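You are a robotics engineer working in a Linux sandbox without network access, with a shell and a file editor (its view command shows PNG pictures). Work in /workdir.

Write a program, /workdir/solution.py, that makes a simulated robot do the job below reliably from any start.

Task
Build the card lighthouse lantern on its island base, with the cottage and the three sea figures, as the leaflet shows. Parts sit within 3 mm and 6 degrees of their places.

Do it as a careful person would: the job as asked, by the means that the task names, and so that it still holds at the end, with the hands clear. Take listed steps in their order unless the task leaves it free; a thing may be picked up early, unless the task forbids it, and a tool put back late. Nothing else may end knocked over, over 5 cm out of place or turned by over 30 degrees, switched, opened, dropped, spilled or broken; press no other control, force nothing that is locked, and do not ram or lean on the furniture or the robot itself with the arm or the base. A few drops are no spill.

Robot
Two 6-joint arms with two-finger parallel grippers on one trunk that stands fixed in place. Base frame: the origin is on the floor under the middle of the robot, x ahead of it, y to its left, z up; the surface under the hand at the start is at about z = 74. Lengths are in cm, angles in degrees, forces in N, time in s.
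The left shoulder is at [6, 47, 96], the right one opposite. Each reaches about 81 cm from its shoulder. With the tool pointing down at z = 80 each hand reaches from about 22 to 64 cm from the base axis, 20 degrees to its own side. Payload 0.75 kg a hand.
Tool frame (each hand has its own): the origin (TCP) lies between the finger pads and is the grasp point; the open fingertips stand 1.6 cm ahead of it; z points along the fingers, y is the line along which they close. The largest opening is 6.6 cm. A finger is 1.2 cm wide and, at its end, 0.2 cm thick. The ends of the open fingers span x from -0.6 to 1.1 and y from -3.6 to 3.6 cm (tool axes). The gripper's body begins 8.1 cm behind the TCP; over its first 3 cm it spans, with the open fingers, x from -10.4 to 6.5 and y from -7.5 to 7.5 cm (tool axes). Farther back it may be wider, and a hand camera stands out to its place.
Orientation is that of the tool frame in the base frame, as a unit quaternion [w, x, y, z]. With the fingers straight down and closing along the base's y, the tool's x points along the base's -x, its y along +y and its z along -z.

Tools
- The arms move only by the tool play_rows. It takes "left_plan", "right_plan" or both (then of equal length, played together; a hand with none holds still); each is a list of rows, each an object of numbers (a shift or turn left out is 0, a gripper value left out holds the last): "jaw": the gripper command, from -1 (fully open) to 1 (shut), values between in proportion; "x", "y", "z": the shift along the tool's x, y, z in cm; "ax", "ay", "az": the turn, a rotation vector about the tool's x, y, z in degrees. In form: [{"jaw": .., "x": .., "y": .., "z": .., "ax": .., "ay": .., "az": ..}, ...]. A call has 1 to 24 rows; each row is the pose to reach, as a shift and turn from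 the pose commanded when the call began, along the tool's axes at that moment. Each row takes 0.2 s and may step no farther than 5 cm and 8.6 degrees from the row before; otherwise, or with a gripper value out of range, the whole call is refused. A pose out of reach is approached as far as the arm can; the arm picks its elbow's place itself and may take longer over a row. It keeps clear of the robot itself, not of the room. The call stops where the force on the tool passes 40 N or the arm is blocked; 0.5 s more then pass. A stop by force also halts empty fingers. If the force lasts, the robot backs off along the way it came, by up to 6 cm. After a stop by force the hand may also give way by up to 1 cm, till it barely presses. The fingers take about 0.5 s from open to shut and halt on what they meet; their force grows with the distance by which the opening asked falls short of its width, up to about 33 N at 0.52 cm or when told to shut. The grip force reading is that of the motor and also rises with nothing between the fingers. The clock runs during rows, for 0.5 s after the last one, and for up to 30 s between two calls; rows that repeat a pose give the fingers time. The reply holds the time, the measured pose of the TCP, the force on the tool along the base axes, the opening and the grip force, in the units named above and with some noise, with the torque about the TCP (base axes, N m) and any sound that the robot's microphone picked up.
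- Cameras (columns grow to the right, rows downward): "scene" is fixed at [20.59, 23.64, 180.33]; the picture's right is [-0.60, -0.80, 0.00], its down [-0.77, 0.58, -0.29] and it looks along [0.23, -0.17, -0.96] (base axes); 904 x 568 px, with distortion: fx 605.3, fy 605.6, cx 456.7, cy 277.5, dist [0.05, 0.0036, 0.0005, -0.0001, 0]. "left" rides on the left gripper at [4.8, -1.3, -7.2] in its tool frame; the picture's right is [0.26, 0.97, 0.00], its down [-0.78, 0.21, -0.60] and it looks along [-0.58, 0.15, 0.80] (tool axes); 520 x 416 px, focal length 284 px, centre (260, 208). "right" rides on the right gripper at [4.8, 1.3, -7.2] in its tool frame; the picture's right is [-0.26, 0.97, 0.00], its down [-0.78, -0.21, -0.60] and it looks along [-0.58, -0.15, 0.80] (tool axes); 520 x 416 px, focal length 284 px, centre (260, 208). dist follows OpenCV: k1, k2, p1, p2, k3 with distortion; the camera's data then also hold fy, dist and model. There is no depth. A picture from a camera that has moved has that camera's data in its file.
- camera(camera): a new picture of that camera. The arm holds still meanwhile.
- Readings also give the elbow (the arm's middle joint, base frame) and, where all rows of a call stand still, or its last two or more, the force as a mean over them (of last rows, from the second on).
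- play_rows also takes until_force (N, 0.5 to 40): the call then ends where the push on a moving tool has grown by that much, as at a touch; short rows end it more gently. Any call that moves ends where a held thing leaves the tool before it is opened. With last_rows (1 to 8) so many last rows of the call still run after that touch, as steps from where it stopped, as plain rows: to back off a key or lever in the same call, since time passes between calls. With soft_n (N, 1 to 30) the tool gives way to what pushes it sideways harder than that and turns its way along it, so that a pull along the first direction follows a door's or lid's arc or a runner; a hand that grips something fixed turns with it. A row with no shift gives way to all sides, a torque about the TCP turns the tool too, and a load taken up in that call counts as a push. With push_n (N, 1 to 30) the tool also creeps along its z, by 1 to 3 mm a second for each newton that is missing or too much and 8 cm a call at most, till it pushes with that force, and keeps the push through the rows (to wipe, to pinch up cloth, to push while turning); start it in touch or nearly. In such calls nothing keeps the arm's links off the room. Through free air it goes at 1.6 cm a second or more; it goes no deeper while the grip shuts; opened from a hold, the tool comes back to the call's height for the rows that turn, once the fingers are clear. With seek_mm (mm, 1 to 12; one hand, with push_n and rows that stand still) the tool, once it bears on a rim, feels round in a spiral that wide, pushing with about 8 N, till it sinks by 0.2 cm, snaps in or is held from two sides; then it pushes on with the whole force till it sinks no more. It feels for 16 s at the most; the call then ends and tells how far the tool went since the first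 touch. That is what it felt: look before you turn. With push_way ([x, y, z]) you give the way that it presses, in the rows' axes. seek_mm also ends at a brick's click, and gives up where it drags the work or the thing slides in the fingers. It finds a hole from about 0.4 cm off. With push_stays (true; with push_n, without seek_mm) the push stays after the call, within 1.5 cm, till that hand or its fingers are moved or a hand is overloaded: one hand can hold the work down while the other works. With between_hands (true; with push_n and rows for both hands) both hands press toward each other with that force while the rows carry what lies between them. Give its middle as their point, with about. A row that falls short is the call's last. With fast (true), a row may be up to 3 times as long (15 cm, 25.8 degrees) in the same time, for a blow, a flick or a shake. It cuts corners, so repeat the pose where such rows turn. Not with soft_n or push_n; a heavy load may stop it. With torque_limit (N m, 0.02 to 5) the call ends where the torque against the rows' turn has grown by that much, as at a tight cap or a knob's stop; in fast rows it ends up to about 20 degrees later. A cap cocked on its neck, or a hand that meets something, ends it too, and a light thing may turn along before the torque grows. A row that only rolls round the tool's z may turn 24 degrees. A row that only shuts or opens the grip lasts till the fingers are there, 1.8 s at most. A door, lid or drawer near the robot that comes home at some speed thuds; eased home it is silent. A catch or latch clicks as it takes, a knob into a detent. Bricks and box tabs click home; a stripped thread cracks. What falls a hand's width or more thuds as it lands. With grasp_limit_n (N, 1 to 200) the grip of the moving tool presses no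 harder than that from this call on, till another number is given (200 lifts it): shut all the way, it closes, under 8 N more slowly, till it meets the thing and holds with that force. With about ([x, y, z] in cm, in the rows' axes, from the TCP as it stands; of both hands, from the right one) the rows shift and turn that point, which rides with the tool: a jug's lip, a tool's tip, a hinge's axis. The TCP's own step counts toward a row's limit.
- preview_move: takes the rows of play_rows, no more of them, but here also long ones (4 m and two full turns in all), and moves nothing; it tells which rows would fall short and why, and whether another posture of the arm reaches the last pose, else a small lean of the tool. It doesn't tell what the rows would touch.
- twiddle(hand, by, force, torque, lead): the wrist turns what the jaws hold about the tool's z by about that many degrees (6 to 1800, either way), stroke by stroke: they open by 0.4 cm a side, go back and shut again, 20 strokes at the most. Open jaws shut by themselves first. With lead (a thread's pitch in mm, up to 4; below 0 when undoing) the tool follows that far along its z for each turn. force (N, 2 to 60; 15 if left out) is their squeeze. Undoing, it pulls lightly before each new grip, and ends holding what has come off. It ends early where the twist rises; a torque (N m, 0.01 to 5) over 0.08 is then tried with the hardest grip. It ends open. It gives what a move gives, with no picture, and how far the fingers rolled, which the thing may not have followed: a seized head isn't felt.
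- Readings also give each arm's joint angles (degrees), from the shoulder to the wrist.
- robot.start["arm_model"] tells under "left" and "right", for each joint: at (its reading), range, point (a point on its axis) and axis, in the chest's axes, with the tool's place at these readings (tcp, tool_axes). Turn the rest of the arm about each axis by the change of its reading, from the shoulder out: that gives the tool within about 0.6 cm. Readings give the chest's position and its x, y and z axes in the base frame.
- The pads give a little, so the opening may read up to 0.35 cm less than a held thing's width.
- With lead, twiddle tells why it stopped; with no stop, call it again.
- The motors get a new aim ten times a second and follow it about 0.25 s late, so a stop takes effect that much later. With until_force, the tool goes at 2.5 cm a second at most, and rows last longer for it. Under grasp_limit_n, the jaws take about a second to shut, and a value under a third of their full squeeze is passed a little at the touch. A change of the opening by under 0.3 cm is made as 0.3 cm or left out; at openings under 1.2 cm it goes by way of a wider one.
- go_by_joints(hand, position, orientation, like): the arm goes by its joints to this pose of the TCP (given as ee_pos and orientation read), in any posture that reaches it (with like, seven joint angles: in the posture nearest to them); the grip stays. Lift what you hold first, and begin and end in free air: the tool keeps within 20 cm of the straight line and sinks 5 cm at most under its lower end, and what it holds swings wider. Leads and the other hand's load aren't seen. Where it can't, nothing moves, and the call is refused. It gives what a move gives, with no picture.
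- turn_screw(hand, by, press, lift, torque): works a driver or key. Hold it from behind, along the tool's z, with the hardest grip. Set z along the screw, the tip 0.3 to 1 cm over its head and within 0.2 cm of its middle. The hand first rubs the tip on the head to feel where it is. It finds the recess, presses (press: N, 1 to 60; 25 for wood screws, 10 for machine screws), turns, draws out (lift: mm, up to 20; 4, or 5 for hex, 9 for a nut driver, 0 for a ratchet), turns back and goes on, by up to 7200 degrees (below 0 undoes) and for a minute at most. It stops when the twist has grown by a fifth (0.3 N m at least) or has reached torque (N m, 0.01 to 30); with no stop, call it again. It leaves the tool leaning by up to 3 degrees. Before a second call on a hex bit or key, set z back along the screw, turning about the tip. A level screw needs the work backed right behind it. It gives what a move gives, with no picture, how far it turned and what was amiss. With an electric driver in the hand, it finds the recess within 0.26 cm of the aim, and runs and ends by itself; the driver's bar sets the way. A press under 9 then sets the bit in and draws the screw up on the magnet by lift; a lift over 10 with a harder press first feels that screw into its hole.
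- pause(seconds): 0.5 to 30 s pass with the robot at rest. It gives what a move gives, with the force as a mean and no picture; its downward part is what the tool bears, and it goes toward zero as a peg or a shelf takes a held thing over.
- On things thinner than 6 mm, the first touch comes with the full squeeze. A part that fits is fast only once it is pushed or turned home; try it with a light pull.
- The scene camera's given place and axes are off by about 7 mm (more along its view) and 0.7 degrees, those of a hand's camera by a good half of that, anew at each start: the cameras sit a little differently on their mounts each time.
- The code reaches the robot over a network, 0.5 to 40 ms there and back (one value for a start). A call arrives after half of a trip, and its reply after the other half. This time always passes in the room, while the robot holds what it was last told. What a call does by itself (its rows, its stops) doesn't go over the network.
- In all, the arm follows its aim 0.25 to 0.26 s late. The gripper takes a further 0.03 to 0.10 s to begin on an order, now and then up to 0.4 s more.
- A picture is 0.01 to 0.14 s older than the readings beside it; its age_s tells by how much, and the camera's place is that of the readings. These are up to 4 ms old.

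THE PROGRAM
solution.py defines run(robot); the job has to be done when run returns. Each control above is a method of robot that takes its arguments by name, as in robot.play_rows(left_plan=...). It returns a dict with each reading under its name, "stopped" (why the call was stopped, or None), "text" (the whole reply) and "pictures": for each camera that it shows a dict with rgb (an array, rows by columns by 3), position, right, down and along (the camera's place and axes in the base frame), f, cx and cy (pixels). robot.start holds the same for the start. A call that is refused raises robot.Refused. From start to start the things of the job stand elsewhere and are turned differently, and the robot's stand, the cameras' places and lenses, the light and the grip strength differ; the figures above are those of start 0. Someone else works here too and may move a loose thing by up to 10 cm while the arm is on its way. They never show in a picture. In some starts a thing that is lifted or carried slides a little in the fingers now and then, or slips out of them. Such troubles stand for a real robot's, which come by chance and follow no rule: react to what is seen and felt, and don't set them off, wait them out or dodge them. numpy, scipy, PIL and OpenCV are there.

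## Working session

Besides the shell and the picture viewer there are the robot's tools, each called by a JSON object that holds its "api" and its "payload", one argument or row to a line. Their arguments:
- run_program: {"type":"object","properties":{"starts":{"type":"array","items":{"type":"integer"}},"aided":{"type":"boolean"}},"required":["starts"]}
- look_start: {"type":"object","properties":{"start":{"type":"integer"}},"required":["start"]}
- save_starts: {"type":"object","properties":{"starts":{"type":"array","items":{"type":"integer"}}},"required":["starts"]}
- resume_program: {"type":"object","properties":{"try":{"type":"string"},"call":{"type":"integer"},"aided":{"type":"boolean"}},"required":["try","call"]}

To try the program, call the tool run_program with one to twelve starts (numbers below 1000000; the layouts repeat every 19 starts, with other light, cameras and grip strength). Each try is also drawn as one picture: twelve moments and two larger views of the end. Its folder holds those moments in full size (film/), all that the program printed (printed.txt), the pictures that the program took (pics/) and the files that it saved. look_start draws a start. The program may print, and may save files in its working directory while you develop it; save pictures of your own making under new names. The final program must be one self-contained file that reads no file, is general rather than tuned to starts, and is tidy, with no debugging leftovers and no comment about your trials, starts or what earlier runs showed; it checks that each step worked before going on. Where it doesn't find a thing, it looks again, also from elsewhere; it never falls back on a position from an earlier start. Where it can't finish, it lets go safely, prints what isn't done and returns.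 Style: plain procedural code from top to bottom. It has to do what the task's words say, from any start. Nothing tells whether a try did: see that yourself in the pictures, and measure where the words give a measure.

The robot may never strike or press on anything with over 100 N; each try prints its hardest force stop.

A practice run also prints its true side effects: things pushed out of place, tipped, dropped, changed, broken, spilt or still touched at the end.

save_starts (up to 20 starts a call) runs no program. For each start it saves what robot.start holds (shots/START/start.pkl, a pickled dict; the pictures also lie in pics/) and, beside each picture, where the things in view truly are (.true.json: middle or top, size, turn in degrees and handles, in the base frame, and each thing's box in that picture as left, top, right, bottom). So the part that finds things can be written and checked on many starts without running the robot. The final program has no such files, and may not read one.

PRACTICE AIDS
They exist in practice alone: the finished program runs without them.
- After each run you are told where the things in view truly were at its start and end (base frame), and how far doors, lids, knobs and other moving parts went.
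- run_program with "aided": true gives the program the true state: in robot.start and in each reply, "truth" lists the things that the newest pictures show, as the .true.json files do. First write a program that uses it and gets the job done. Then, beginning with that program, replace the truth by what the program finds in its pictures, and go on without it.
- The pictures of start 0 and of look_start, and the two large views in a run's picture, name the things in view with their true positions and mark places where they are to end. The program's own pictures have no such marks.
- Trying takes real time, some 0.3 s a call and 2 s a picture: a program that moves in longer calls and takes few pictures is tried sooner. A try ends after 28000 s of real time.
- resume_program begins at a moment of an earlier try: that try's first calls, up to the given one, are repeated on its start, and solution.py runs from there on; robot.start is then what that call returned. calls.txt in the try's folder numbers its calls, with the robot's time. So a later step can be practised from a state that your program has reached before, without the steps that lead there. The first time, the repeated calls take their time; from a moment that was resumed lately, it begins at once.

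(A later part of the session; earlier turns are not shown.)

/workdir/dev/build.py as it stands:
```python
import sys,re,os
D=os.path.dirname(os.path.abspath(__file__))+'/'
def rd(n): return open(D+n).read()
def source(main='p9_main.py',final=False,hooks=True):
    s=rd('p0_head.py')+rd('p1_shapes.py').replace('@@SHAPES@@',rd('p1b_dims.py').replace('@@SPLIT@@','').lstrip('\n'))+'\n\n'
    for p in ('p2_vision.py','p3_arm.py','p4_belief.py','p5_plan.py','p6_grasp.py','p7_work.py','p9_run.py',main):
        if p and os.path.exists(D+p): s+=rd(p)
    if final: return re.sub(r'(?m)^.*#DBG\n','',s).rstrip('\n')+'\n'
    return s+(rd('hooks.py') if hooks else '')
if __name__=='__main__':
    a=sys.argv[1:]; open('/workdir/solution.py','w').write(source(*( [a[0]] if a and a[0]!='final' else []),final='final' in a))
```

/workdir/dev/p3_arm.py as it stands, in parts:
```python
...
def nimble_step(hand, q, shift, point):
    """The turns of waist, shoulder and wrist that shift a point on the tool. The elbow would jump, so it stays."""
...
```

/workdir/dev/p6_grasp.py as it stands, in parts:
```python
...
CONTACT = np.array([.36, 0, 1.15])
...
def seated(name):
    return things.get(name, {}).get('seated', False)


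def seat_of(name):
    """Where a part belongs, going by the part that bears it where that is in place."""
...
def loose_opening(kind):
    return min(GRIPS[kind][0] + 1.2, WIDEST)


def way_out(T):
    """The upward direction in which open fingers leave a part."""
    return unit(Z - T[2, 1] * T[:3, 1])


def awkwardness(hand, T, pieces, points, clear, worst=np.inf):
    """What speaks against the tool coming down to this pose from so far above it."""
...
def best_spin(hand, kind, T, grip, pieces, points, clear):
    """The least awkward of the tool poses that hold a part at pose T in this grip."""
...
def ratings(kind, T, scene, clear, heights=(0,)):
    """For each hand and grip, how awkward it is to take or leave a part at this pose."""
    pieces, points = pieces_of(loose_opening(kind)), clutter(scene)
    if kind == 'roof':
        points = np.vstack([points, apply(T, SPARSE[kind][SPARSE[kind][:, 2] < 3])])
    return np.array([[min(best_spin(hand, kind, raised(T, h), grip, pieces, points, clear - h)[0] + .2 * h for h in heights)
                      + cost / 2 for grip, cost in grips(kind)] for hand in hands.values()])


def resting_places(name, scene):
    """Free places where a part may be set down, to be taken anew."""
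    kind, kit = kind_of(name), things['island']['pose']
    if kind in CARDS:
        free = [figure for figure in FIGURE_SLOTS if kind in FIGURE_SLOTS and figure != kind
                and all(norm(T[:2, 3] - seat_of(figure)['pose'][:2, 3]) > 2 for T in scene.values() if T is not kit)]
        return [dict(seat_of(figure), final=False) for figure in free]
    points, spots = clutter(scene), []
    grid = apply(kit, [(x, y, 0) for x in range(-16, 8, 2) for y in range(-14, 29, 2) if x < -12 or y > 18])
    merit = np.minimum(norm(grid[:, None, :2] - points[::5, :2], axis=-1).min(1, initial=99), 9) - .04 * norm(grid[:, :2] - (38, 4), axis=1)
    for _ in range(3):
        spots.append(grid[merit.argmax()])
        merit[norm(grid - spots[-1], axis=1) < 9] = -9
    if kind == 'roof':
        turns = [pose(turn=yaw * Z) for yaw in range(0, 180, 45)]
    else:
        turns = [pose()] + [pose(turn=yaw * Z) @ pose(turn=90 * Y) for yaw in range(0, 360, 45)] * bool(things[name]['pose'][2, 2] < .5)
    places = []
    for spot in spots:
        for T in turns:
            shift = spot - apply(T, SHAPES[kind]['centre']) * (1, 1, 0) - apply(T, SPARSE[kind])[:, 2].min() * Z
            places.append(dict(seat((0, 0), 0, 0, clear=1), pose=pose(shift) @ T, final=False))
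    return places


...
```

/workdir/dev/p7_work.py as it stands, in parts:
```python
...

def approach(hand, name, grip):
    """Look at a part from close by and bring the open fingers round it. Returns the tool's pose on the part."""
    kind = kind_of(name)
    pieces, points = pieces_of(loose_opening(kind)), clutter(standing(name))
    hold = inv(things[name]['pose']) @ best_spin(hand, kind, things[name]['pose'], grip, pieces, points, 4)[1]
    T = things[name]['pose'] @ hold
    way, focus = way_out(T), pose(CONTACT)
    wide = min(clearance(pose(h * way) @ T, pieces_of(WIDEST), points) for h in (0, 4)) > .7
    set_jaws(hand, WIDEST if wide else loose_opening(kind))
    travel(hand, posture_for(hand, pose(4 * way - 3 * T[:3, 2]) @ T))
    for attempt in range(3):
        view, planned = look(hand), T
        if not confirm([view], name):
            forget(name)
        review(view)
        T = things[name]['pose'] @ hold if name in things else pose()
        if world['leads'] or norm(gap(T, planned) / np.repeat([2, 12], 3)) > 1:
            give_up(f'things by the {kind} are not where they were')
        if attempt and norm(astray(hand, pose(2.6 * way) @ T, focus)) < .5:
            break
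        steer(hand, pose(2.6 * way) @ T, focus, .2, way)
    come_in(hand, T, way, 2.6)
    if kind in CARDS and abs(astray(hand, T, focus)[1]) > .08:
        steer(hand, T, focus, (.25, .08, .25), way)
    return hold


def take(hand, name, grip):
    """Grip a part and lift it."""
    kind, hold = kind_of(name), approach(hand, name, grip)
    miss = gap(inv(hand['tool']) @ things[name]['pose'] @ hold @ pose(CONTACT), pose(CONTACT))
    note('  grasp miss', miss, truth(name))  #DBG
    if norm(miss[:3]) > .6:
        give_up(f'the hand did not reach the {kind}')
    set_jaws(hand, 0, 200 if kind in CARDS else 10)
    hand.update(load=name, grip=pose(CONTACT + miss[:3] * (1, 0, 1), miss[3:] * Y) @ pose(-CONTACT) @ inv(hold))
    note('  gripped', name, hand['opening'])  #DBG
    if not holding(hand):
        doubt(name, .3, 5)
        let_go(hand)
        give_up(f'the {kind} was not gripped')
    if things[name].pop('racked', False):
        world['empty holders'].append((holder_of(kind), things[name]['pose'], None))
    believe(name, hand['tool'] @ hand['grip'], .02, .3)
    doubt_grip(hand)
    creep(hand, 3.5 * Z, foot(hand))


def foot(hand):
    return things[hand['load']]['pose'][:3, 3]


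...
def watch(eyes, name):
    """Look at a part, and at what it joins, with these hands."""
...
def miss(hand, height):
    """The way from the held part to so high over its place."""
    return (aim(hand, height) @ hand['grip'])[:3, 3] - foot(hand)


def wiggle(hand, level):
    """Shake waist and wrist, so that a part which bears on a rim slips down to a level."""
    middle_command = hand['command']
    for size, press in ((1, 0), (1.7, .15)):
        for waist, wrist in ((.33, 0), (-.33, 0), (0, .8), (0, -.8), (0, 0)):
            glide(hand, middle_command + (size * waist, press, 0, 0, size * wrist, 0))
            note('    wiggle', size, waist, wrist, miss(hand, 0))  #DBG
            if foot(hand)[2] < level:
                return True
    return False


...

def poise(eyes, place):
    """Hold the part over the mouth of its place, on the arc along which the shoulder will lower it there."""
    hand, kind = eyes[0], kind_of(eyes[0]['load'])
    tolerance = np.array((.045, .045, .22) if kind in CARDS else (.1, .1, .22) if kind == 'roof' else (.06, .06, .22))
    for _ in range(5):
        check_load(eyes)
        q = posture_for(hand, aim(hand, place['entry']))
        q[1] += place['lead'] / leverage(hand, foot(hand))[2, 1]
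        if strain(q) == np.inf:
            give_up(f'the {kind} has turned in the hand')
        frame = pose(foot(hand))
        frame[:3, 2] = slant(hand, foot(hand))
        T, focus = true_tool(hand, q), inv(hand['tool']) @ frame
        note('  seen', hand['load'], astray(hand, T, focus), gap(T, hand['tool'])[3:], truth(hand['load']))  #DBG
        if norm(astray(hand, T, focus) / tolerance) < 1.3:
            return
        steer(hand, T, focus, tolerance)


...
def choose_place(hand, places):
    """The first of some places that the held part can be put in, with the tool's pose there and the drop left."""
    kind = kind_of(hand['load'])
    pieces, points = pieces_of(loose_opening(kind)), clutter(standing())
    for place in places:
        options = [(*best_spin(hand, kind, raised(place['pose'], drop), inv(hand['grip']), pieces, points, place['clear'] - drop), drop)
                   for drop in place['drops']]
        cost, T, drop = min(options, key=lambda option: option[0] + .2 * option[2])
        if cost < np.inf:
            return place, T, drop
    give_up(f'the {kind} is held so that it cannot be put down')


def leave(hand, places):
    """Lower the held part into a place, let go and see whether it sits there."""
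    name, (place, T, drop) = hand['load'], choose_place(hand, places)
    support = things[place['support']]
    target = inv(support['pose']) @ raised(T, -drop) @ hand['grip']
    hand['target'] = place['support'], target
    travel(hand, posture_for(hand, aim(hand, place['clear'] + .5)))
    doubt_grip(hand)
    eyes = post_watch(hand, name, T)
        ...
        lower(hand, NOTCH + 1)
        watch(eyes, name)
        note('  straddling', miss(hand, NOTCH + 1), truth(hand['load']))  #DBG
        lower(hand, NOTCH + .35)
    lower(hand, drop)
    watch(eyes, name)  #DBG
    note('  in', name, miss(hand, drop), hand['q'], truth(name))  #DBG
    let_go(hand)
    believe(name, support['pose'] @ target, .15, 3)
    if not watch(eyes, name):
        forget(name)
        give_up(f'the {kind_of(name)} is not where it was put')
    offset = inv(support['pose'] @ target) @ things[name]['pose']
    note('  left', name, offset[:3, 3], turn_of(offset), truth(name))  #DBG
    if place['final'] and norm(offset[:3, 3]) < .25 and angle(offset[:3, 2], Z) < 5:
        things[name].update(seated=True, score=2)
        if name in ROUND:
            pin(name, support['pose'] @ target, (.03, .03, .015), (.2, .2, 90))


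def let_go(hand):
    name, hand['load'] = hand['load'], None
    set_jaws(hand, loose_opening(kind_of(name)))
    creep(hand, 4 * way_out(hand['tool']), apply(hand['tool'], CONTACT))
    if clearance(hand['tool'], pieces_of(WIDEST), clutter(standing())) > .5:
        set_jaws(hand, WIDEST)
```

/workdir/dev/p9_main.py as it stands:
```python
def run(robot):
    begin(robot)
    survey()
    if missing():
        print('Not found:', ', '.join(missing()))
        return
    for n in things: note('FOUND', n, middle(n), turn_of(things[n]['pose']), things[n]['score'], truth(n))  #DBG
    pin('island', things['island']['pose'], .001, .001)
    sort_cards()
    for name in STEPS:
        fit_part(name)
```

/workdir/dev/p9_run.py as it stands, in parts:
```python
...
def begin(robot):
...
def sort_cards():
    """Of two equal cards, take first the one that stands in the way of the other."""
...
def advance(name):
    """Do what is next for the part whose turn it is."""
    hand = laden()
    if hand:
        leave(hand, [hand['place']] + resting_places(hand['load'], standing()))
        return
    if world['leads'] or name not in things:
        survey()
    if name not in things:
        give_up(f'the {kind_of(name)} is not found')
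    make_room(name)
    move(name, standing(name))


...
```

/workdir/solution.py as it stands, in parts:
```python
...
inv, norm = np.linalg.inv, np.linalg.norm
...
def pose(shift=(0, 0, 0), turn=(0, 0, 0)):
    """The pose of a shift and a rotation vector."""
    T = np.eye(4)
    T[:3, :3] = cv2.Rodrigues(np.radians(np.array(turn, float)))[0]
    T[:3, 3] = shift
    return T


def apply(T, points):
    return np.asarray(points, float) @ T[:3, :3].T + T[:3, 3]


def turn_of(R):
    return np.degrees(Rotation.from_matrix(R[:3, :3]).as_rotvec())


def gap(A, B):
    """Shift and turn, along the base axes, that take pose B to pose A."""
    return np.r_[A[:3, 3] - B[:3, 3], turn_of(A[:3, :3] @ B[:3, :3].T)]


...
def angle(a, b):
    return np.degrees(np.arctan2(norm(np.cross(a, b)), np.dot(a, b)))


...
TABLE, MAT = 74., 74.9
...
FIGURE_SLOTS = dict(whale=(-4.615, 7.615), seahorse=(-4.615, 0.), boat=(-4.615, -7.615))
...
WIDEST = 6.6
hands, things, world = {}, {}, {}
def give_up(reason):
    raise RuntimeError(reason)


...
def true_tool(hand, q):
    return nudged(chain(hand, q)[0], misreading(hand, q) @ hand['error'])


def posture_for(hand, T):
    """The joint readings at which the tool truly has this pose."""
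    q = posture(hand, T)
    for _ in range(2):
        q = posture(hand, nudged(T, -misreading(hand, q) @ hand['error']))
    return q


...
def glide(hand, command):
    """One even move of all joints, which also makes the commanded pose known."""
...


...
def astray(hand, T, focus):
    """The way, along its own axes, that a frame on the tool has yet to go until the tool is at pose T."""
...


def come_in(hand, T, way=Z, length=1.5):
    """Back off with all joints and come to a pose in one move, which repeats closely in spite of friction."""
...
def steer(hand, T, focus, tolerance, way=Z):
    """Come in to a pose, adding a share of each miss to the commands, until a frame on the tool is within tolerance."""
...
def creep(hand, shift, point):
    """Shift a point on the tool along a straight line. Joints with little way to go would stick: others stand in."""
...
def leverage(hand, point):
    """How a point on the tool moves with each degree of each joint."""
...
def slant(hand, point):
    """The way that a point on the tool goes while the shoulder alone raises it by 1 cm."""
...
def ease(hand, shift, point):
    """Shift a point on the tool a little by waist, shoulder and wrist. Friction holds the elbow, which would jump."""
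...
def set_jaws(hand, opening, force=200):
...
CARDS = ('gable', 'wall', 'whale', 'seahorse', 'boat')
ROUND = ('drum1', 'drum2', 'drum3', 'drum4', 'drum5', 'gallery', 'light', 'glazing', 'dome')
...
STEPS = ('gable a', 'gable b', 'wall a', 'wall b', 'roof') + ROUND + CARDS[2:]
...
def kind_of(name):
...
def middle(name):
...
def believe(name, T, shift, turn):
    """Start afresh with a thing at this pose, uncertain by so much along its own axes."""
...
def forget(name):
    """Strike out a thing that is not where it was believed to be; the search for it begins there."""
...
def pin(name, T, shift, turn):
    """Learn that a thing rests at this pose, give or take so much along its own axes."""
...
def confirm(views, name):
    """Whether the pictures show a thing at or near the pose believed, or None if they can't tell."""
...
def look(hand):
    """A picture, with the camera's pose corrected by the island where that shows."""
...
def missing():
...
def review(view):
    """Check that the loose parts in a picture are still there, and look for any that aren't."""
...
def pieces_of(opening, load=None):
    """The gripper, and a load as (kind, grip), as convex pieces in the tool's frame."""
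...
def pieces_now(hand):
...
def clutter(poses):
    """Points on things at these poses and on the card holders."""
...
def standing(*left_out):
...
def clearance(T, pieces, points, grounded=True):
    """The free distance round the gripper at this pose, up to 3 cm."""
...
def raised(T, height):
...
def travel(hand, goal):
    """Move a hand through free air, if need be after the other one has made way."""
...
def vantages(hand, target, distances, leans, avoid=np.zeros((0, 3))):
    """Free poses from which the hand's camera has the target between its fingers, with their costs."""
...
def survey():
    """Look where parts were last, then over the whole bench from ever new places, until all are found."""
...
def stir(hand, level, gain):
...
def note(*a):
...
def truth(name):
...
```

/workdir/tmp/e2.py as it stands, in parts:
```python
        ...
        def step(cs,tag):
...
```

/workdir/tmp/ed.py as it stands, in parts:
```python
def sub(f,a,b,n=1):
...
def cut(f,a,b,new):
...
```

```bash
cd /workdir/dev; cat p2_vision.py; cat ../tmp/lg.sh ../tmp/ed.py full.py
```

```text
# ---------------------------------------------------------------- fitting shapes to pictures

OPPONENT = np.array([[1, -1, 0], [.5, .5, -1], [.2, .2, .2]], np.float32).T
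PROFILE = np.arange(-3.75, 4, .5)
WINDOW = np.exp(-.5 * (PROFILE / 2.4) ** 2) / np.exp(-.5 * (PROFILE / 2.4) ** 2).sum()
SHADOWS = inv(.35 ** 2 + .25 ** 2 * np.eye(4))
SCATTER = np.random.default_rng(0).standard_normal((1200, 6))


def body(shape, T, name=None):
    return dict(shape=shape, pose=T, name=name)


def view_of(picture):
    """A picture as an ideal pinhole view, with the camera's pose as it is read."""
    image = picture['rgb']
    centre = np.array([picture['cx'], picture['cy']]) - .5
    f = picture['f']
    if 'dist' in picture:
        given = np.array([[f, 0, centre[0]], [0, picture['fy'], centre[1]], [0, 0, 1]])
        ideal = np.array([[f, 0, centre[0]], [0, f, centre[1]], [0, 0, 1]])
        image = cv2.undistort(image, given, np.array(picture['dist'], float), None, ideal)
    T = pose(picture['position'])
    T[:3, :3] = Rotation.from_matrix(np.array([picture[k] for k in ('right', 'down', 'along')]).T).as_matrix()
    return dict(image=image.astype(np.float32), f=f, centre=centre, pose=T, gain=np.ones(3, np.float32))


def project(view, points):
    """Pixels and depths of points."""
    P = apply(inv(view['pose']), points)
    return P[..., :2] / np.maximum(P[..., 2:], .05) * view['f'] + view['centre'], P[..., 2]


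def rays_at(view, pixels):
    slopes = (pixels - view['centre']) / view['f']
    return np.concatenate([slopes, np.ones_like(slopes[..., :1])], -1) @ view['pose'][:3, :3].T


def in_frame(view, pixels, margin):
    return ((pixels > margin) & (pixels < np.array(view['image'].shape[1::-1]) - 1 - margin)).all(-1)


def sample(image, pixels):
    grid = pixels.reshape(-1, pixels.shape[-2], 2).astype(np.float32)
    found = cv2.remap(image, grid, None, cv2.INTER_LINEAR, borderMode=cv2.BORDER_REPLICATE)
    return found.reshape(pixels.shape[:-1] + image.shape[2:])


def cast(view, pixels, bodies):
    """What the bodies would show at these pixels: depth, colour, paint and the body's number."""
    rays = rays_at(view, pixels).reshape(-1, 3)
    near, shade = np.full(len(rays), 1e-3), np.ones(len(rays), np.float32)
    paint, owner = np.zeros(len(rays), int), np.full(len(rays), -1)
    for k, b in enumerate(bodies):
        shape, R = b['shape'], b['pose'][:3, :3]
        eye, local = (view['pose'][:3, 3] - b['pose'][:3, 3]) @ R, rays @ R
        to = shape['centre'] - eye
        close = np.flatnonzero(unit(local) @ to >= np.sqrt(to @ to - shape['radius'] ** 2)
                               if norm(to) > shape['radius'] else near)
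        if not len(close):
            continue
        V = shape['tris'] - eye
        dual = np.cross(V[:, [1, 2, 0]], V[:, [2, 0, 1]])
        dual = (dual / ((dual[:, 0] * V[:, 0]).sum(1) + 1e-12)[:, None, None]).astype(np.float32)
        u, v, w = (local[close].astype(np.float32) @ dual[:, i].T for i in range(3))
        hits = (u + v + w) * (np.minimum(np.minimum(u, v), w) >= 0)
        holes = shape['paint'] == PAINT_NAMES.index('hole')
        if holes.any():
            skin = np.ptp(shape['tris'][:, :, 2], axis=1) + abs(shape['tris'][:, 0, 2] - DECK) < .02
            hits[np.ix_(hits[:, holes].any(1), skin)] = 0
        face = hits.argmax(1)
        hit = hits[np.arange(len(face)), face]
        nearer = hit > near[close]
        close, face = close[nearer], face[nearer]
        upward = shape['normals'] @ R[2] * -np.sign((shape['normals'] * V[:, 0]).sum(1))
        near[close], paint[close], owner[close] = hit[nearer], shape['paint'][face], k
        shade[close] = np.maximum(.64 + .36 * upward[face], .45)
    colour = np.minimum(COLOURS[paint] * shade[:, None] * view['gain'], 250)
    size = pixels.shape[:-1]
    return (1 / near).reshape(size), colour.reshape(size + (3,)), paint.reshape(size), owner.reshape(size)


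def expose(view, bodies):
    """Take the picture's brightness and colour cast from the large known surfaces in it."""
    height, width = view['image'].shape[:2]
    pixels = np.stack(np.meshgrid(np.arange(6, width, 12.), np.arange(6, height, 12.)), -1)
    view['gain'] = np.ones(3, np.float32)
    _, colour, paint, _ = cast(view, pixels, bodies)
    seen = sample(cv2.blur(view['image'], (5, 5)), pixels)
    ratio = np.log((seen + 4) / (colour + 4))
    known = np.isin(paint, [PAINT_NAMES.index(p) for p in ('table', 'mat', 'sea', 'sand', 'tan', 'red', 'white')])
    known &= (np.ptp(ratio, axis=-1) < .35) & (ratio.mean(-1) > -.8) & (seen.max(-1) < 252)
    if known.sum() > 12:
        view['gain'] = np.exp(np.median(ratio[known], axis=0)).astype(np.float32)


def outline(view, movers, others, cell, span):
    """Points on the movers' visible edges, with the colours expected across each of them."""
    eye, points, tangents = view['pose'][:3, 3], [], []
    for b in movers:
        shape = b['shape']
        E = shape['edges'] - apply(inv(b['pose']), eye)
        plane = np.cross(E[:, 0], E[:, 1])
        shown = (shape['sharp'] | ((plane * E[:, 2]).sum(1) * (plane * E[:, 3]).sum(1) > 0))[shape['edge_of']]
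        points.append(apply(b['pose'], shape['points'][shown]))
        tangents.append(unit(E[:, 1] - E[:, 0])[shape['edge_of'][shown]] @ b['pose'][:3, :3].T)
    points, tangents = np.vstack(points), np.vstack(tangents)
    pixels, depth = project(view, points)
    along = project(view, points + .01 * tangents)[0] - pixels
    normals = unit(along)[:, ::-1] * [1, -1]
    keep = np.flatnonzero(in_frame(view, pixels, 4) & (depth > 1.5) & (norm(along, axis=1) * depth > .002 * view['f']))
    keep = keep[np.argsort(depth[keep])]
    slant = np.round(np.arctan2(normals[keep, 1], normals[keep, 0]) * 4 / np.pi) % 4
    lane = np.round((pixels[keep] * normals[keep] * np.sign(normals[keep] @ [1, .41])[:, None]).sum(1) / 1.5) % 3
    cells = np.c_[pixels[keep] // cell, slant, lane] @ [1, 1e3, 1e6, 1e7]
    keep = keep[np.unique(cells, return_index=True)[1]]
    bodies = movers + others
    reach, colour, _, _ = cast(view, pixels[keep, None] + normals[keep, None] * [[-.25], [.25]], bodies)
    keep = keep[(reach.max(1) > depth[keep] - .06) & (norm(colour[:, 0] - colour[:, 1], axis=1) > 12)]
    keep = keep[np.linspace(0, len(keep) - 1, min(len(keep), 450)).astype(int)]
    reach, colour, _, owner = cast(view, pixels[keep, None] + normals[keep, None] * span[:, None], bodies)
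    free = ~((owner >= len(movers)) & (reach < depth[keep, None] - .5)).any(1)
    keep = keep[free]
    return points[keep], pixels[keep], normals[keep], colour[free]


def flow(view, points, pivot):
    """How the points' pixels move with a small shift and turn about the pivot (points x 2 x 6)."""
    P = apply(inv(view['pose']), points)
    D = view['pose'][:3, :3].T
    lens = (D[None, :2] - P[:, :2, None] / P[:, 2:, None] * D[None, 2:]) * view['f'] / P[:, 2:, None]
    return np.concatenate([lens, np.radians(np.cross((points - pivot)[:, None], lens))], 2)


def tint(colours):
    """Colour coordinates that shading changes little."""
    return np.log(colours + 12) @ (OPPONENT * np.float32([1, 1, .5]))


def search(view, movers, others, pivot, mean, spread):
    """Try many motions of the movers, drawn from a Gaussian, for the colours on both sides of their edges."""
    points, pixels, normals, colour = outline(view, movers, others, 6, np.array([-2., 2.]))
    wanted = tint(colour)
    useful = np.flatnonzero(norm(wanted[:, 0] - wanted[:, 1], axis=1) > .1)
    if len(useful) < 8:
        return mean
    useful = useful[np.linspace(0, len(useful) - 1, min(len(useful), 160)).astype(int)]
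    points, normals, wanted = points[useful], normals[useful], wanted[useful]
    J = np.einsum('ni,nij->nj', normals, flow(view, points, pivot))
    seen = tint(cv2.GaussianBlur(view['image'], (0, 0), 1))
    start, prior, best = mean, inv(spread), mean
    for _ in range(5):
        width = np.clip(.5 * np.sqrt(np.median(((J @ spread) * J).sum(1))), 2, 6)
        tries = np.vstack([best, mean + SCATTER @ np.linalg.cholesky(spread).T])
        turns = Rotation.from_rotvec(np.radians(tries[:, 3:])).as_matrix()
        at = project(view, (points - pivot) @ turns.transpose(0, 2, 1) + pivot + tries[:, None, :3])[0]
        left, right = sample(seen, at - width * normals), sample(seen, at + width * normals)
        miss = [((side - wanted[:, i]) ** 2).sum(-1) for i, side in enumerate((left, right))]
        jump = wanted[:, 1] - wanted[:, 0]
        contrast = np.clip(((right - left) * jump).sum(-1) / (jump ** 2).sum(-1), 0, 1)
        score = (contrast * (np.exp(-miss[0] / .05) + np.exp(-miss[1] / .05))).mean(1) / 2
        score -= .002 * (((tries - start) @ prior) * (tries - start)).sum(1)
        elite = tries[np.argsort(-score)[:25]]
        best, mean, spread = elite[0], elite[:12].mean(0), .8 * np.cov(elite.T) + .08 * spread
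    return best


def match(view, pixels, normals, colour, reach):
    """How well the picture agrees with the expected colours, for shifts across each edge.

    Light and shadow are unknown, so each stretch of one colour may be brighter or darker than expected.
    """
    shifts = np.arange(-reach, reach + .1, .5)
    across = np.arange(PROFILE[0] - reach, PROFILE[-1] + reach + .1, .5)
    line = pixels[:, None] + normals[:, None] * across[:, None]
    sideways = normals[:, None, ::-1] * [1, -1]
    seen = sum(sample(view['image'], line + k * sideways) for k in (-1.2, 0, 1.2)) / 3
    seen = sliding_window_view(seen, len(PROFILE), axis=1).swapaxes(2, 3)
    stretch = np.cumsum(norm(np.diff(colour, axis=1, prepend=colour[:, :1]), axis=2) > 10, 1)
    stretch = np.clip(stretch - stretch[:, 7:8] + 1, 0, 3)[:, None] == np.arange(4)[:, None]
    parts = gaussian_filter1d(colour[:, None] * stretch[..., None], 1.7, axis=2, mode='nearest')
    plain = parts.sum(1, keepdims=True)
    A, miss = [(c @ OPPONENT * np.sqrt(WINDOW)[:, None]).reshape(*c.shape[:2], -1)
               / (.05 * (WINDOW @ plain).mean(-1, keepdims=True) + 1) for c in (parts, seen - plain)]
    light = np.linalg.solve(A @ A.swapaxes(1, 2) + SHADOWS, A @ miss.swapaxes(1, 2)).swapaxes(1, 2)
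    wanted = np.einsum('nsk,nkpc->nspc', np.maximum(1 + light, .1), parts)
    (seen_mean, seen), (wanted_mean, wanted), (_, plain) = [
        (WINDOW @ c, (c - (WINDOW @ c)[:, :, None]) @ OPPONENT / ((WINDOW @ c).mean(-1) + 15)[..., None, None])
        for c in (seen, wanted, plain)]
    seen_size, wanted_size, plain_size = (np.sqrt((c ** 2).sum(-1) @ WINDOW) for c in (seen, wanted, plain))
    likeness = np.maximum((seen * wanted).sum(-1) @ WINDOW / (seen_size * wanted_size + 1e-6), 0)
    strength = np.minimum(np.minimum(seen_size / (.45 * plain_size + .015), 2.4 * wanted_size / (seen_size + 1e-6)), 1)
    same = np.exp(-((tint(seen_mean) - tint(wanted_mean)) ** 2).sum(-1) / .06 - ((light @ SHADOWS) * light).sum(-1) / 10)
    return shifts, likeness ** 3 * seen_size, likeness ** 4 * strength * same, np.minimum(plain_size[:, 0] / .12, 1)


def edge_offsets(view, movers, others, reach, cell):
    """For points on the movers' edges: how far off the edge lies in the picture, and how sure that is."""
    points, pixels, normals, colour = outline(view, movers, others, cell, PROFILE)
    if len(points) < 4:
        return points[:0], normals[:0], np.zeros(0), np.zeros(0), np.zeros(0)
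    shifts, height, grade, worth = match(view, pixels, normals, colour, reach)
    peak = (height[:, 1:-1] >= height[:, :-2]) & (height[:, 1:-1] > height[:, 2:])
    rated = peak * grade[:, 1:-1]
    k, rows = (rated * np.exp(-.5 * (shifts[1:-1] / reach) ** 2)).argmax(1), np.arange(len(points))
    a, b, c = height[rows, k], height[rows, k + 1], height[rows, k + 2]
    offsets = shifts[k + 1] + .25 * np.clip((c - a) / (2 * b - a - c + 1e-9), -1, 1)
    return points, normals, offsets, rated[rows, k], worth


def fit(view, movers, others, pivot, spread, coarse=True):
    """The rigid motion of the movers that fits them to the picture, given its expected covariance.

    Returns the motion as a pose and as shift and turn about the pivot, its covariance, the share of
    the expected edges that was found, and their number.
    """
    def shifted(step):
        M = pose(pivot + step[:3], step[3:]) @ pose(-pivot)
        return M, [dict(b, pose=M @ b['pose']) for b in movers]

    step, prior = np.zeros(6), inv(spread)
    if coarse:
        step = search(view, movers, others, pivot, step, spread)
    information, share, count = prior, 0., 0
    cell = np.clip(movers[0]['shape']['radius'] * view['f'] / max(norm(pivot - view['pose'][:3, 3]), 1) / 12, 2.5, 6)
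    for reach, slack in ((7, 3), (4, 1.5), (2.5, .8), (2, .7))[0 if coarse else 1:]:
        points, normals, offsets, grade, worth = edge_offsets(view, shifted(step)[1], others, reach, cell)
        if len(points) < 4:
            break
        J = np.einsum('ni,nij->nj', normals, flow(view, points, pivot + step[:3]))
        change = np.zeros(6)
        for scale in np.geomspace(reach, slack, 6):
            weight = grade * worth / (1 + ((offsets - J @ change) / scale) ** 2) ** 2
            information = J.T @ (J * weight[:, None]) + prior
            change = np.linalg.solve(information, J.T @ (weight * offsets) - prior @ step)
        step = np.r_[step[:3] + change[:3], turn_of(pose(turn=change[3:]) @ pose(turn=step[3:]))]
        found = (grade > .3) & (abs(offsets - J @ change) < 1.2)
        share, count = worth @ found / (worth.sum() + 1e-9), int(found.sum())
    return dict(motion=shifted(step)[0], step=step, spread=inv(information), share=share, count=count)


def spread_of(shift, turn):
    return np.diag(np.r_[np.broadcast_to(shift, 3), np.broadcast_to(turn, 3)] ** 2.)


#!/bin/bash
# lg.sh run_start [pattern-to-start] [exclude] [end pattern]
IFS=_ read r s <<< "$1"
f=$(ls -d /workdir/runs/$(printf %03d $r)_start${s:-*} | head -1)/log.txt
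sed -n "/${2:-PLAN}/,/${4:-END}/{p;/${4:-END}/q}" $f | grep -v -E "${3:- sight | PIC |travel|identify|steer}" | cut -c1-170
def sub(f,a,b,n=1):
    f='/workdir/dev/'+f; s=open(f).read(); assert s.count(a)>=1,(f,a); open(f,'w').write(s.replace(a,b,n))
def cut(f,a,b,new):
    f='/workdir/dev/'+f; s=open(f).read(); i=s.index(a); j=s.index(b,i+1) if b else len(s); open(f,'w').write(s[:i]+new+s[j:])
# dev loader: whole program without hooks; restore() a saved state
import os,sys,pickle,json,time,glob
sys.path.insert(0,'/workdir/dev'); sys.path.insert(0,'/workdir/tmp')
import build
from zoom import pack,load
QUIET=[False]
def _fmt(x):
    if isinstance(x,(float,np.floating)): return f'{x:.2f}'
    if isinstance(x,np.ndarray): return '['+' '.join(f'{v:.2f}' for v in x.ravel())+']'
    return str(x)
def note(*a):
    if not QUIET[0]: print(*map(_fmt,a))
def keep(v): pass
def truth(n): return None
exec(compile(build.source(main=None,hooks=False),'sol','exec'))
np.set_printoptions(precision=2,suppress=True,linewidth=170)
def restore(f):
    d=load(f)
    for s,k in((hands,'hands'),(things,'things'),(world,'world')): s.clear(); s.update(d[k])
    for n,t in things.items(): t['shape']=SHAPES[kind_of(n)]
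    refresh()
    if 'image' in d:
        h=hands[d['side']]
        return dict(image=d['image'].astype('f4'),f=d['f'],centre=d['centre'],gain=d['gain'],hand=h,pose=h['tool']@h['mount'],truth=d['truth'])
def upright(im): return np.ascontiguousarray(im[::-1,::-1]) if im.shape[1]/im.shape[0]==1.25 else im
def overlay(view,movers,others,s=1.,box=None,reach=2.5):
    im=cv2.resize(view['image'][:,:,::-1].astype('u1'),None,fx=s,fy=s,interpolation=cv2.INTER_CUBIC)
    pts,n,off,g,w=edge_offsets(view,movers,others,reach,3)
    for p,o,gg in zip(project(view,pts)[0],off,g):
        col=(0,255,0) if gg>.3 and abs(o)<1.2 else (0,0,255)
        cv2.circle(im,tuple(int(v) for v in ((p+.5)*s-.5)*16),int(16*(.6+s/8)),col,-1,cv2.LINE_AA,4)
    if box is not None:
        if box is True:
            px=project(view,pts)[0]; box=(*(px.min(0)-12),*(px.max(0)+12)) if len(px) else (0,0,50,50)
        x0,y0,x1,y1=[max(0,int(v*s)) for v in box]; im=im[y0:y1,x0:x1]
    return np.ascontiguousarray(im[::-1,::-1]) if view['image'].shape[1]==520 else im
def show(view,names,s=1.,box=None):
    B=scenery(view['hand']); return overlay(view,[b for b in B if b['name'] in names],[b for b in B if b['name'] not in names],s,box)
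def render(view,bodies):
    h,w=view['image'].shape[:2]; out=[]
    for y in range(0,h,16):
        out.append(cast(view,np.stack(np.meshgrid(np.arange(w)*1.,np.arange(y,min(h,y+16))*1.),-1),bodies)[1])
    return upright(np.vstack(out)[:,:,::-1].astype('u1'))
def label(im,t): im=np.ascontiguousarray(im); cv2.putText(im,str(t),(3,14),0,.5,(0,255,255),1,cv2.LINE_AA); return im
def raw(f,s=1.):
    return label(cv2.resize(upright(load(f)['image'][:,:,::-1]),None,fx=s,fy=s,interpolation=cv2.INTER_AREA if s<1 else cv2.INTER_CUBIC),os.path.basename(f)[:-3]+' '+load(f)['side'][0])
def folder(a):
    r,_,s=a.partition('_'); return sorted(glob.glob(f'/workdir/runs/{int(r):03d}_start{s or "*"}'))[0]
```

```bash
cd /workdir/dev; PYTHONPATH=../tmp python - <<'EOF'
from ed import *
cut('p7_work.py','def approach(','def take(','''def hover(hand, T, height):
    """The pose, so far out of a grip, from which the nimble joints alone bring the tool down to pose T."""
    q = posture_for(hand, T)
    return true_tool(hand, q + nimble_step(hand, q, height * way_out(T), apply(T, CONTACT)))


def approach(hand, name, grip):
    """Look at a part from close by and bring the open fingers round it. Returns the tool's pose on the part."""
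    kind = kind_of(name)
    pieces, points = pieces_of(loose_opening(kind)), clutter(standing(name))
    hold = inv(things[name]['pose']) @ best_spin(hand, kind, things[name]['pose'], grip, pieces, points, 4)[1]
    T = things[name]['pose'] @ hold
    hand['failures'].append(T)
    way, focus = way_out(T), pose(CONTACT)
    wide = min(clearance(pose(h * way) @ T, pieces_of(WIDEST), points) for h in (0, 4)) > .7
    set_jaws(hand, WIDEST if wide else loose_opening(kind))
    travel(hand, posture_for(hand, pose(4 * way - 3 * T[:3, 2]) @ T))
    for attempt in range(3):
        view, planned = look(hand), T
        if not confirm([view], name):
            forget(name)
        review(view)
        T = things[name]['pose'] @ hold if name in things else pose()
        if world['leads'] or norm(gap(T, planned) / np.repeat([2, 12], 3)) > 1:
            hand['failures'].pop()
            give_up(f'things by the {kind} are not where they were')
        if attempt and norm(astray(hand, hover(hand, T, 2.6), focus)) < .5:
            break
        steer(hand, hover(hand, T, 2.6), focus, .2, way)
    tolerance = np.array((.2, .07, .2) if kind in CARDS else (.15, .12, .15))
    for height in (1.7, .8, 0, 0, 0):
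        point = apply(hand['tool'], CONTACT)
        ease(hand, apply(T, CONTACT) + height * way - point, point)
        note('   descent', astray(hand, pose(height * way) @ T, focus))  #DBG
        if norm(astray(hand, T, focus) / tolerance) < 1:
            break
    return hold


''')
sub('p7_work.py','''    creep(hand, 3.5 * Z, foot(hand))

''','''    creep(hand, 3.5 * Z, foot(hand))
    hand['failures'].clear()

''')
cut('p7_work.py','def wiggle(','def poise(','''def stir(hand, level, rounds):
    """Circle waist and wrist about the held part's place, so that from a rim it slips down to a level."""
    J, centre, drift = leverage(hand, foot(hand))[:2, [0, 4]], hand['command'], np.zeros(2)
    for k in range(6 * rounds):
        drift = np.clip(drift + .3 * np.linalg.solve(J.T @ J + .002 * np.eye(2), J.T @ miss(hand, 0)[:2]), -.6, .6)
        phase = np.radians(60 * k)
        waist, wrist = drift + (1 + k / 16) * np.array([.5 * np.sin(phase), -.8 * np.cos(phase)])
        glide(hand, centre + (waist, 0, 0, 0, wrist, 0))
        note('    stir', k, miss(hand, 0))  #DBG
        if foot(hand)[2] < level:
            break
    hand['neutral'][[0, 4]] = (hand['q'] + hand['sag'])[[0, 4]]
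    return foot(hand)[2] < level


def lower(hand, height, guided=True):
    """Lower the held part in short steps, straight at its place or on the shoulder's arc. Returns whether it got down."""
    while miss(hand, height)[2] < -.12:
        way = miss(hand, height)
        drop = way[2] / np.ceil(-way[2] / .9)
        level = foot(hand)[2] + drop + .13
        ease(hand, np.r_[way[:2], drop] if guided else drop * slant(hand, foot(hand)), foot(hand))
        note('  lowered' if guided else '  dipped', hand['load'], miss(hand, height))  #DBG
        if foot(hand)[2] > level and not stir(hand, level, 4 if kind_of(hand['load']) in CARDS and not guided else 2):
            return False
    return True


''')
cut('p7_work.py','''    believe(name, support['pose'] @ target, .15, 3)''','def let_go(','''    believe(name, support['pose'] @ target, .15, 3)
    for seen in second_looks(eyes, name):
        offset = inv(support['pose'] @ target) @ things[name]['pose']
        note('  left', name, seen, offset[:3, 3], turn_of(offset), truth(name))  #DBG
        if seen and not place['final']:
            return
        if seen and norm(offset[:3, 3]) < .28 and angle(offset[:3, 2], Z) < 5.5:
            things[name].update(seated=True, score=2)
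            if name in ROUND:
                pin(name, support['pose'] @ target, (.03, .03, .015), (.2, .2, 90))
            return
    if not seen:
        forget(name)
    give_up(f'the {kind_of(name)} is not where it was put')


''')
sub('p7_work.py','''def leave(hand, places):''','''def second_looks(eyes, name):
    """Look at a part as the hands stand, then from other places. Yields each time whether it has been seen."""
    seen = watch(eyes, name)
    yield seen
    for hand in hands.values():
        set_jaws(hand, WIDEST if clearance(hand['tool'], pieces_of(WIDEST), clutter(standing())) > .5 else hand['opening'])
        for _, T in vantages(hand, middle(name), (19, 25), (30, 15, 45))[:1]:
            travel(hand, posture_for(hand, T))
            seen = watch([hand], name) or seen
            yield seen


def leave(hand, places):''')
sub('p7_work.py',"""        set_jaws(hand, WIDEST if clearance(hand['tool'], pieces_of(WIDEST), clutter(standing())) > .5 else hand['opening'])
""","")
sub('p7_work.py',"""            travel(hand, posture_for(hand, T))
            seen = watch""","""            travel(hand, posture_for(hand, T))
            set_jaws(hand, WIDEST)
            seen = watch""")
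cut('p6_grasp.py','''def resting_places(''','''    if kind == 'roof':
        turns''','''def free_spots(scene):
    """Three spots on the mat, well apart and away from all things."""
    points, spots = clutter(scene), []
    grid = apply(things['island']['pose'], [(x, y, 0) for x in range(-16, 8, 2) for y in range(-14, 29, 2) if x < -12 or y > 18])
    merit = np.minimum(norm(grid[:, None, :2] - points[::5, :2], axis=-1).min(1, initial=99), 9) - .04 * norm(grid[:, :2] - (38, 4), axis=1)
    for _ in range(3):
        spots.append(grid[merit.argmax()])
        merit[norm(grid - spots[-1], axis=1) < 9] = -9
    return spots


def resting_places(name, scene):
    """Free places where a part may be set down, to be taken anew."""
    kind, kit = kind_of(name), things['island']['pose']
    if kind in CARDS:
        free = [figure for figure in FIGURE_SLOTS if kind in FIGURE_SLOTS and figure != kind
                and all(norm(T[:2, 3] - seat_of(figure)['pose'][:2, 3]) > 2 for T in scene.values() if T is not kit)]
        return [dict(seat_of(figure), final=False) for figure in free]
''')
sub('p6_grasp.py','''    for spot in spots:
        for T in turns:''','''    for spot in free_spots(scene):
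        for T in turns:''')
sub('p7_work.py','''def let_go(hand):''','''def put_down(hand):
    """Set the held part down on the mat just as it is held."""
    name, pieces, points = hand['load'], pieces_now(hand), clutter(standing())
    options = []
    for spot in free_spots(standing()):
        for yaw in range(0, 360, 30):
            T = pose(spot, yaw * Z) @ pose(-middle(name)) @ hand['tool']
            T = raised(T, MAT + .2 - (apply(T, pieces['points'])[:, 2] - pieces['margins']).min())
            options.append((awkwardness(hand, T, pieces, points, 4), T))
    cost, T = min(options, key=lambda option: option[0])
    if cost == np.inf:
        give_up(f'there is no room to put the {kind_of(name)} down')
    travel(hand, posture_for(hand, raised(T, 4)))
    come_in(hand, T)
    let_go(hand)
    forget(name)


def let_go(hand):''')
open('p9_main.py','w').write('''def take_stock():
    """Find the island and the parts."""
    survey()
    for n in things: note('FOUND', n, middle(n), turn_of(things[n]['pose']), things[n]['score'], truth(n))  #DBG
    if set(missing()) & {'island', *STEPS[:4]}:
        give_up('not found: ' + ', '.join(missing()))
    pin('island', things['island']['pose'], .001, .001)
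    sort_cards()


def succeeds(step, *arguments):
    try:
        step(*arguments)
    except (RuntimeError, world['robot'].Refused) as trouble:
        print('Setback:', trouble)
        note('TROUBLE', trouble)  #DBG
        return False
    return True


def run(robot):
    begin(robot)
    ready = succeeds(take_stock) or succeeds(recover) and succeeds(take_stock)
    for name in STEPS:
        for _ in range(8):
            if ready and not seated(name) and not succeeds(advance, name):
                succeeds(recover)
        ready = seated(name)
    for hand in hands.values():
        if hand['load'] and not succeeds(put_down, hand):
            succeeds(let_go, hand)
        succeeds(park, hand)
    undone = [name for name in STEPS if not seated(name)]
    print('Not done: ' + ', '.join(undone) if undone else 'The lighthouse, the cottage and the figures are in place.')
''')
sub('p9_run.py','''    if hand:
        leave(hand, [hand['place']] + resting_places(hand['load'], standing()))
        return
''','''    if hand:
        leave(hand, [hand['place']] + resting_places(hand['load'], standing()))
        return
''')
sub('p7_work.py','''    """The first of some places that the held part can be put in, with the tool's pose there and the drop left."""''','''    """The first of some places that the held part can be put in, with the tool's pose there and the drop left.

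    If there is none, the part is set down as it is held.
    """''')
sub('p7_work.py','''    give_up(f'the {kind} is held so that it cannot be put down')''','''    put_down(hand)
    give_up(f'the {kind} was held askew')''')
EOF
python build.py && python -m pyflakes ../solution.py 2>&1 | head; cd ..; python -c "import solution"; sed -n '/^def leave/,/^def put_down/p' dev/p7_work.py
```

```text
python3.13: No module named pyflakes
def leave(hand, places):
    """Lower the held part into a place, let go and see whether it sits there."""
    name, (place, T, drop) = hand['load'], choose_place(hand, places)
    support = things[place['support']]
    target = inv(support['pose']) @ raised(T, -drop) @ hand['grip']
    hand['target'] = place['support'], target
    travel(hand, posture_for(hand, aim(hand, place['clear'] + .5)))
    doubt_grip(hand)
    eyes = post_watch(hand, name, T)
    come_in(hand, aim(hand, place['clear']))
    enter(eyes, place)
    if place['entry'] > NOTCH:
        lower(hand, NOTCH + 1)
        watch(eyes, name)
        note('  straddling', miss(hand, NOTCH + 1), truth(hand['load']))  #DBG
        lower(hand, NOTCH + .35)
    lower(hand, drop)
    watch(eyes, name)  #DBG
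    note('  in', name, miss(hand, drop), hand['q'], truth(name))  #DBG
    let_go(hand)
    believe(name, support['pose'] @ target, .15, 3)
    for seen in second_looks(eyes, name):
        offset = inv(support['pose'] @ target) @ things[name]['pose']
        note('  left', name, seen, offset[:3, 3], turn_of(offset), truth(name))  #DBG
        if seen and not place['final']:
            return
        if seen and norm(offset[:3, 3]) < .28 and angle(offset[:3, 2], Z) < 5.5:
            things[name].update(seated=True, score=2)
            if name in ROUND:
                pin(name, support['pose'] @ target, (.03, .03, .015), (.2, .2, 90))
            return
    if not seen:
        forget(name)
    give_up(f'the {kind_of(name)} is not where it was put')


def put_down(hand):
```

```bash
cd /workdir/dev; PYTHONPATH=../tmp python - <<'EOF'
from ed import *
sub('p7_work.py','''    watch(eyes, name)  #DBG
    note('  in',''','''    if watch(eyes, name) and miss(hand, drop)[2] < -.25:
        lower(hand, drop)
    note('  in',''')
EOF
python build.py; cd ..; python - <<'EOF'
import ast,builtins
src=open('solution.py').read(); tree=ast.parse(src)
import symtable
top=symtable.symtable(src,'s','exec'); G={s.get_name() for s in top.get_symbols() if s.is_assigned() or s.is_imported() or s.is_namespace()}
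def walk(t):
    for s in t.get_symbols():
        if s.is_global() and s.is_referenced() and s.get_name() not in G and not hasattr(builtins,s.get_name()): print('undefined',t.get_name(),s.get_name())
    for c in t.get_children(): walk(c)
walk(top)
EOF
cat > tmp/undef.py <<'EOF'
import builtins,symtable,re
src=open('/workdir/solution.py').read()
top=symtable.symtable(src,'s','exec'); G={s.get_name() for s in top.get_symbols() if s.is_assigned() or s.is_imported() or s.is_namespace()}
def walk(t):
    for s in t.get_symbols():
        if s.is_global() and s.is_referenced() and s.get_name() not in G and not hasattr(builtins,s.get_name()): print('undefined',t.get_name(),s.get_name())
    for c in t.get_children(): walk(c)
walk(top)
for g in G:
    if len(re.findall(r'\b'+g+r'\b',src))<2: print('unused',g)
EOF
python tmp/undef.py
```

```text
unused swing
unused X
unused _os
```

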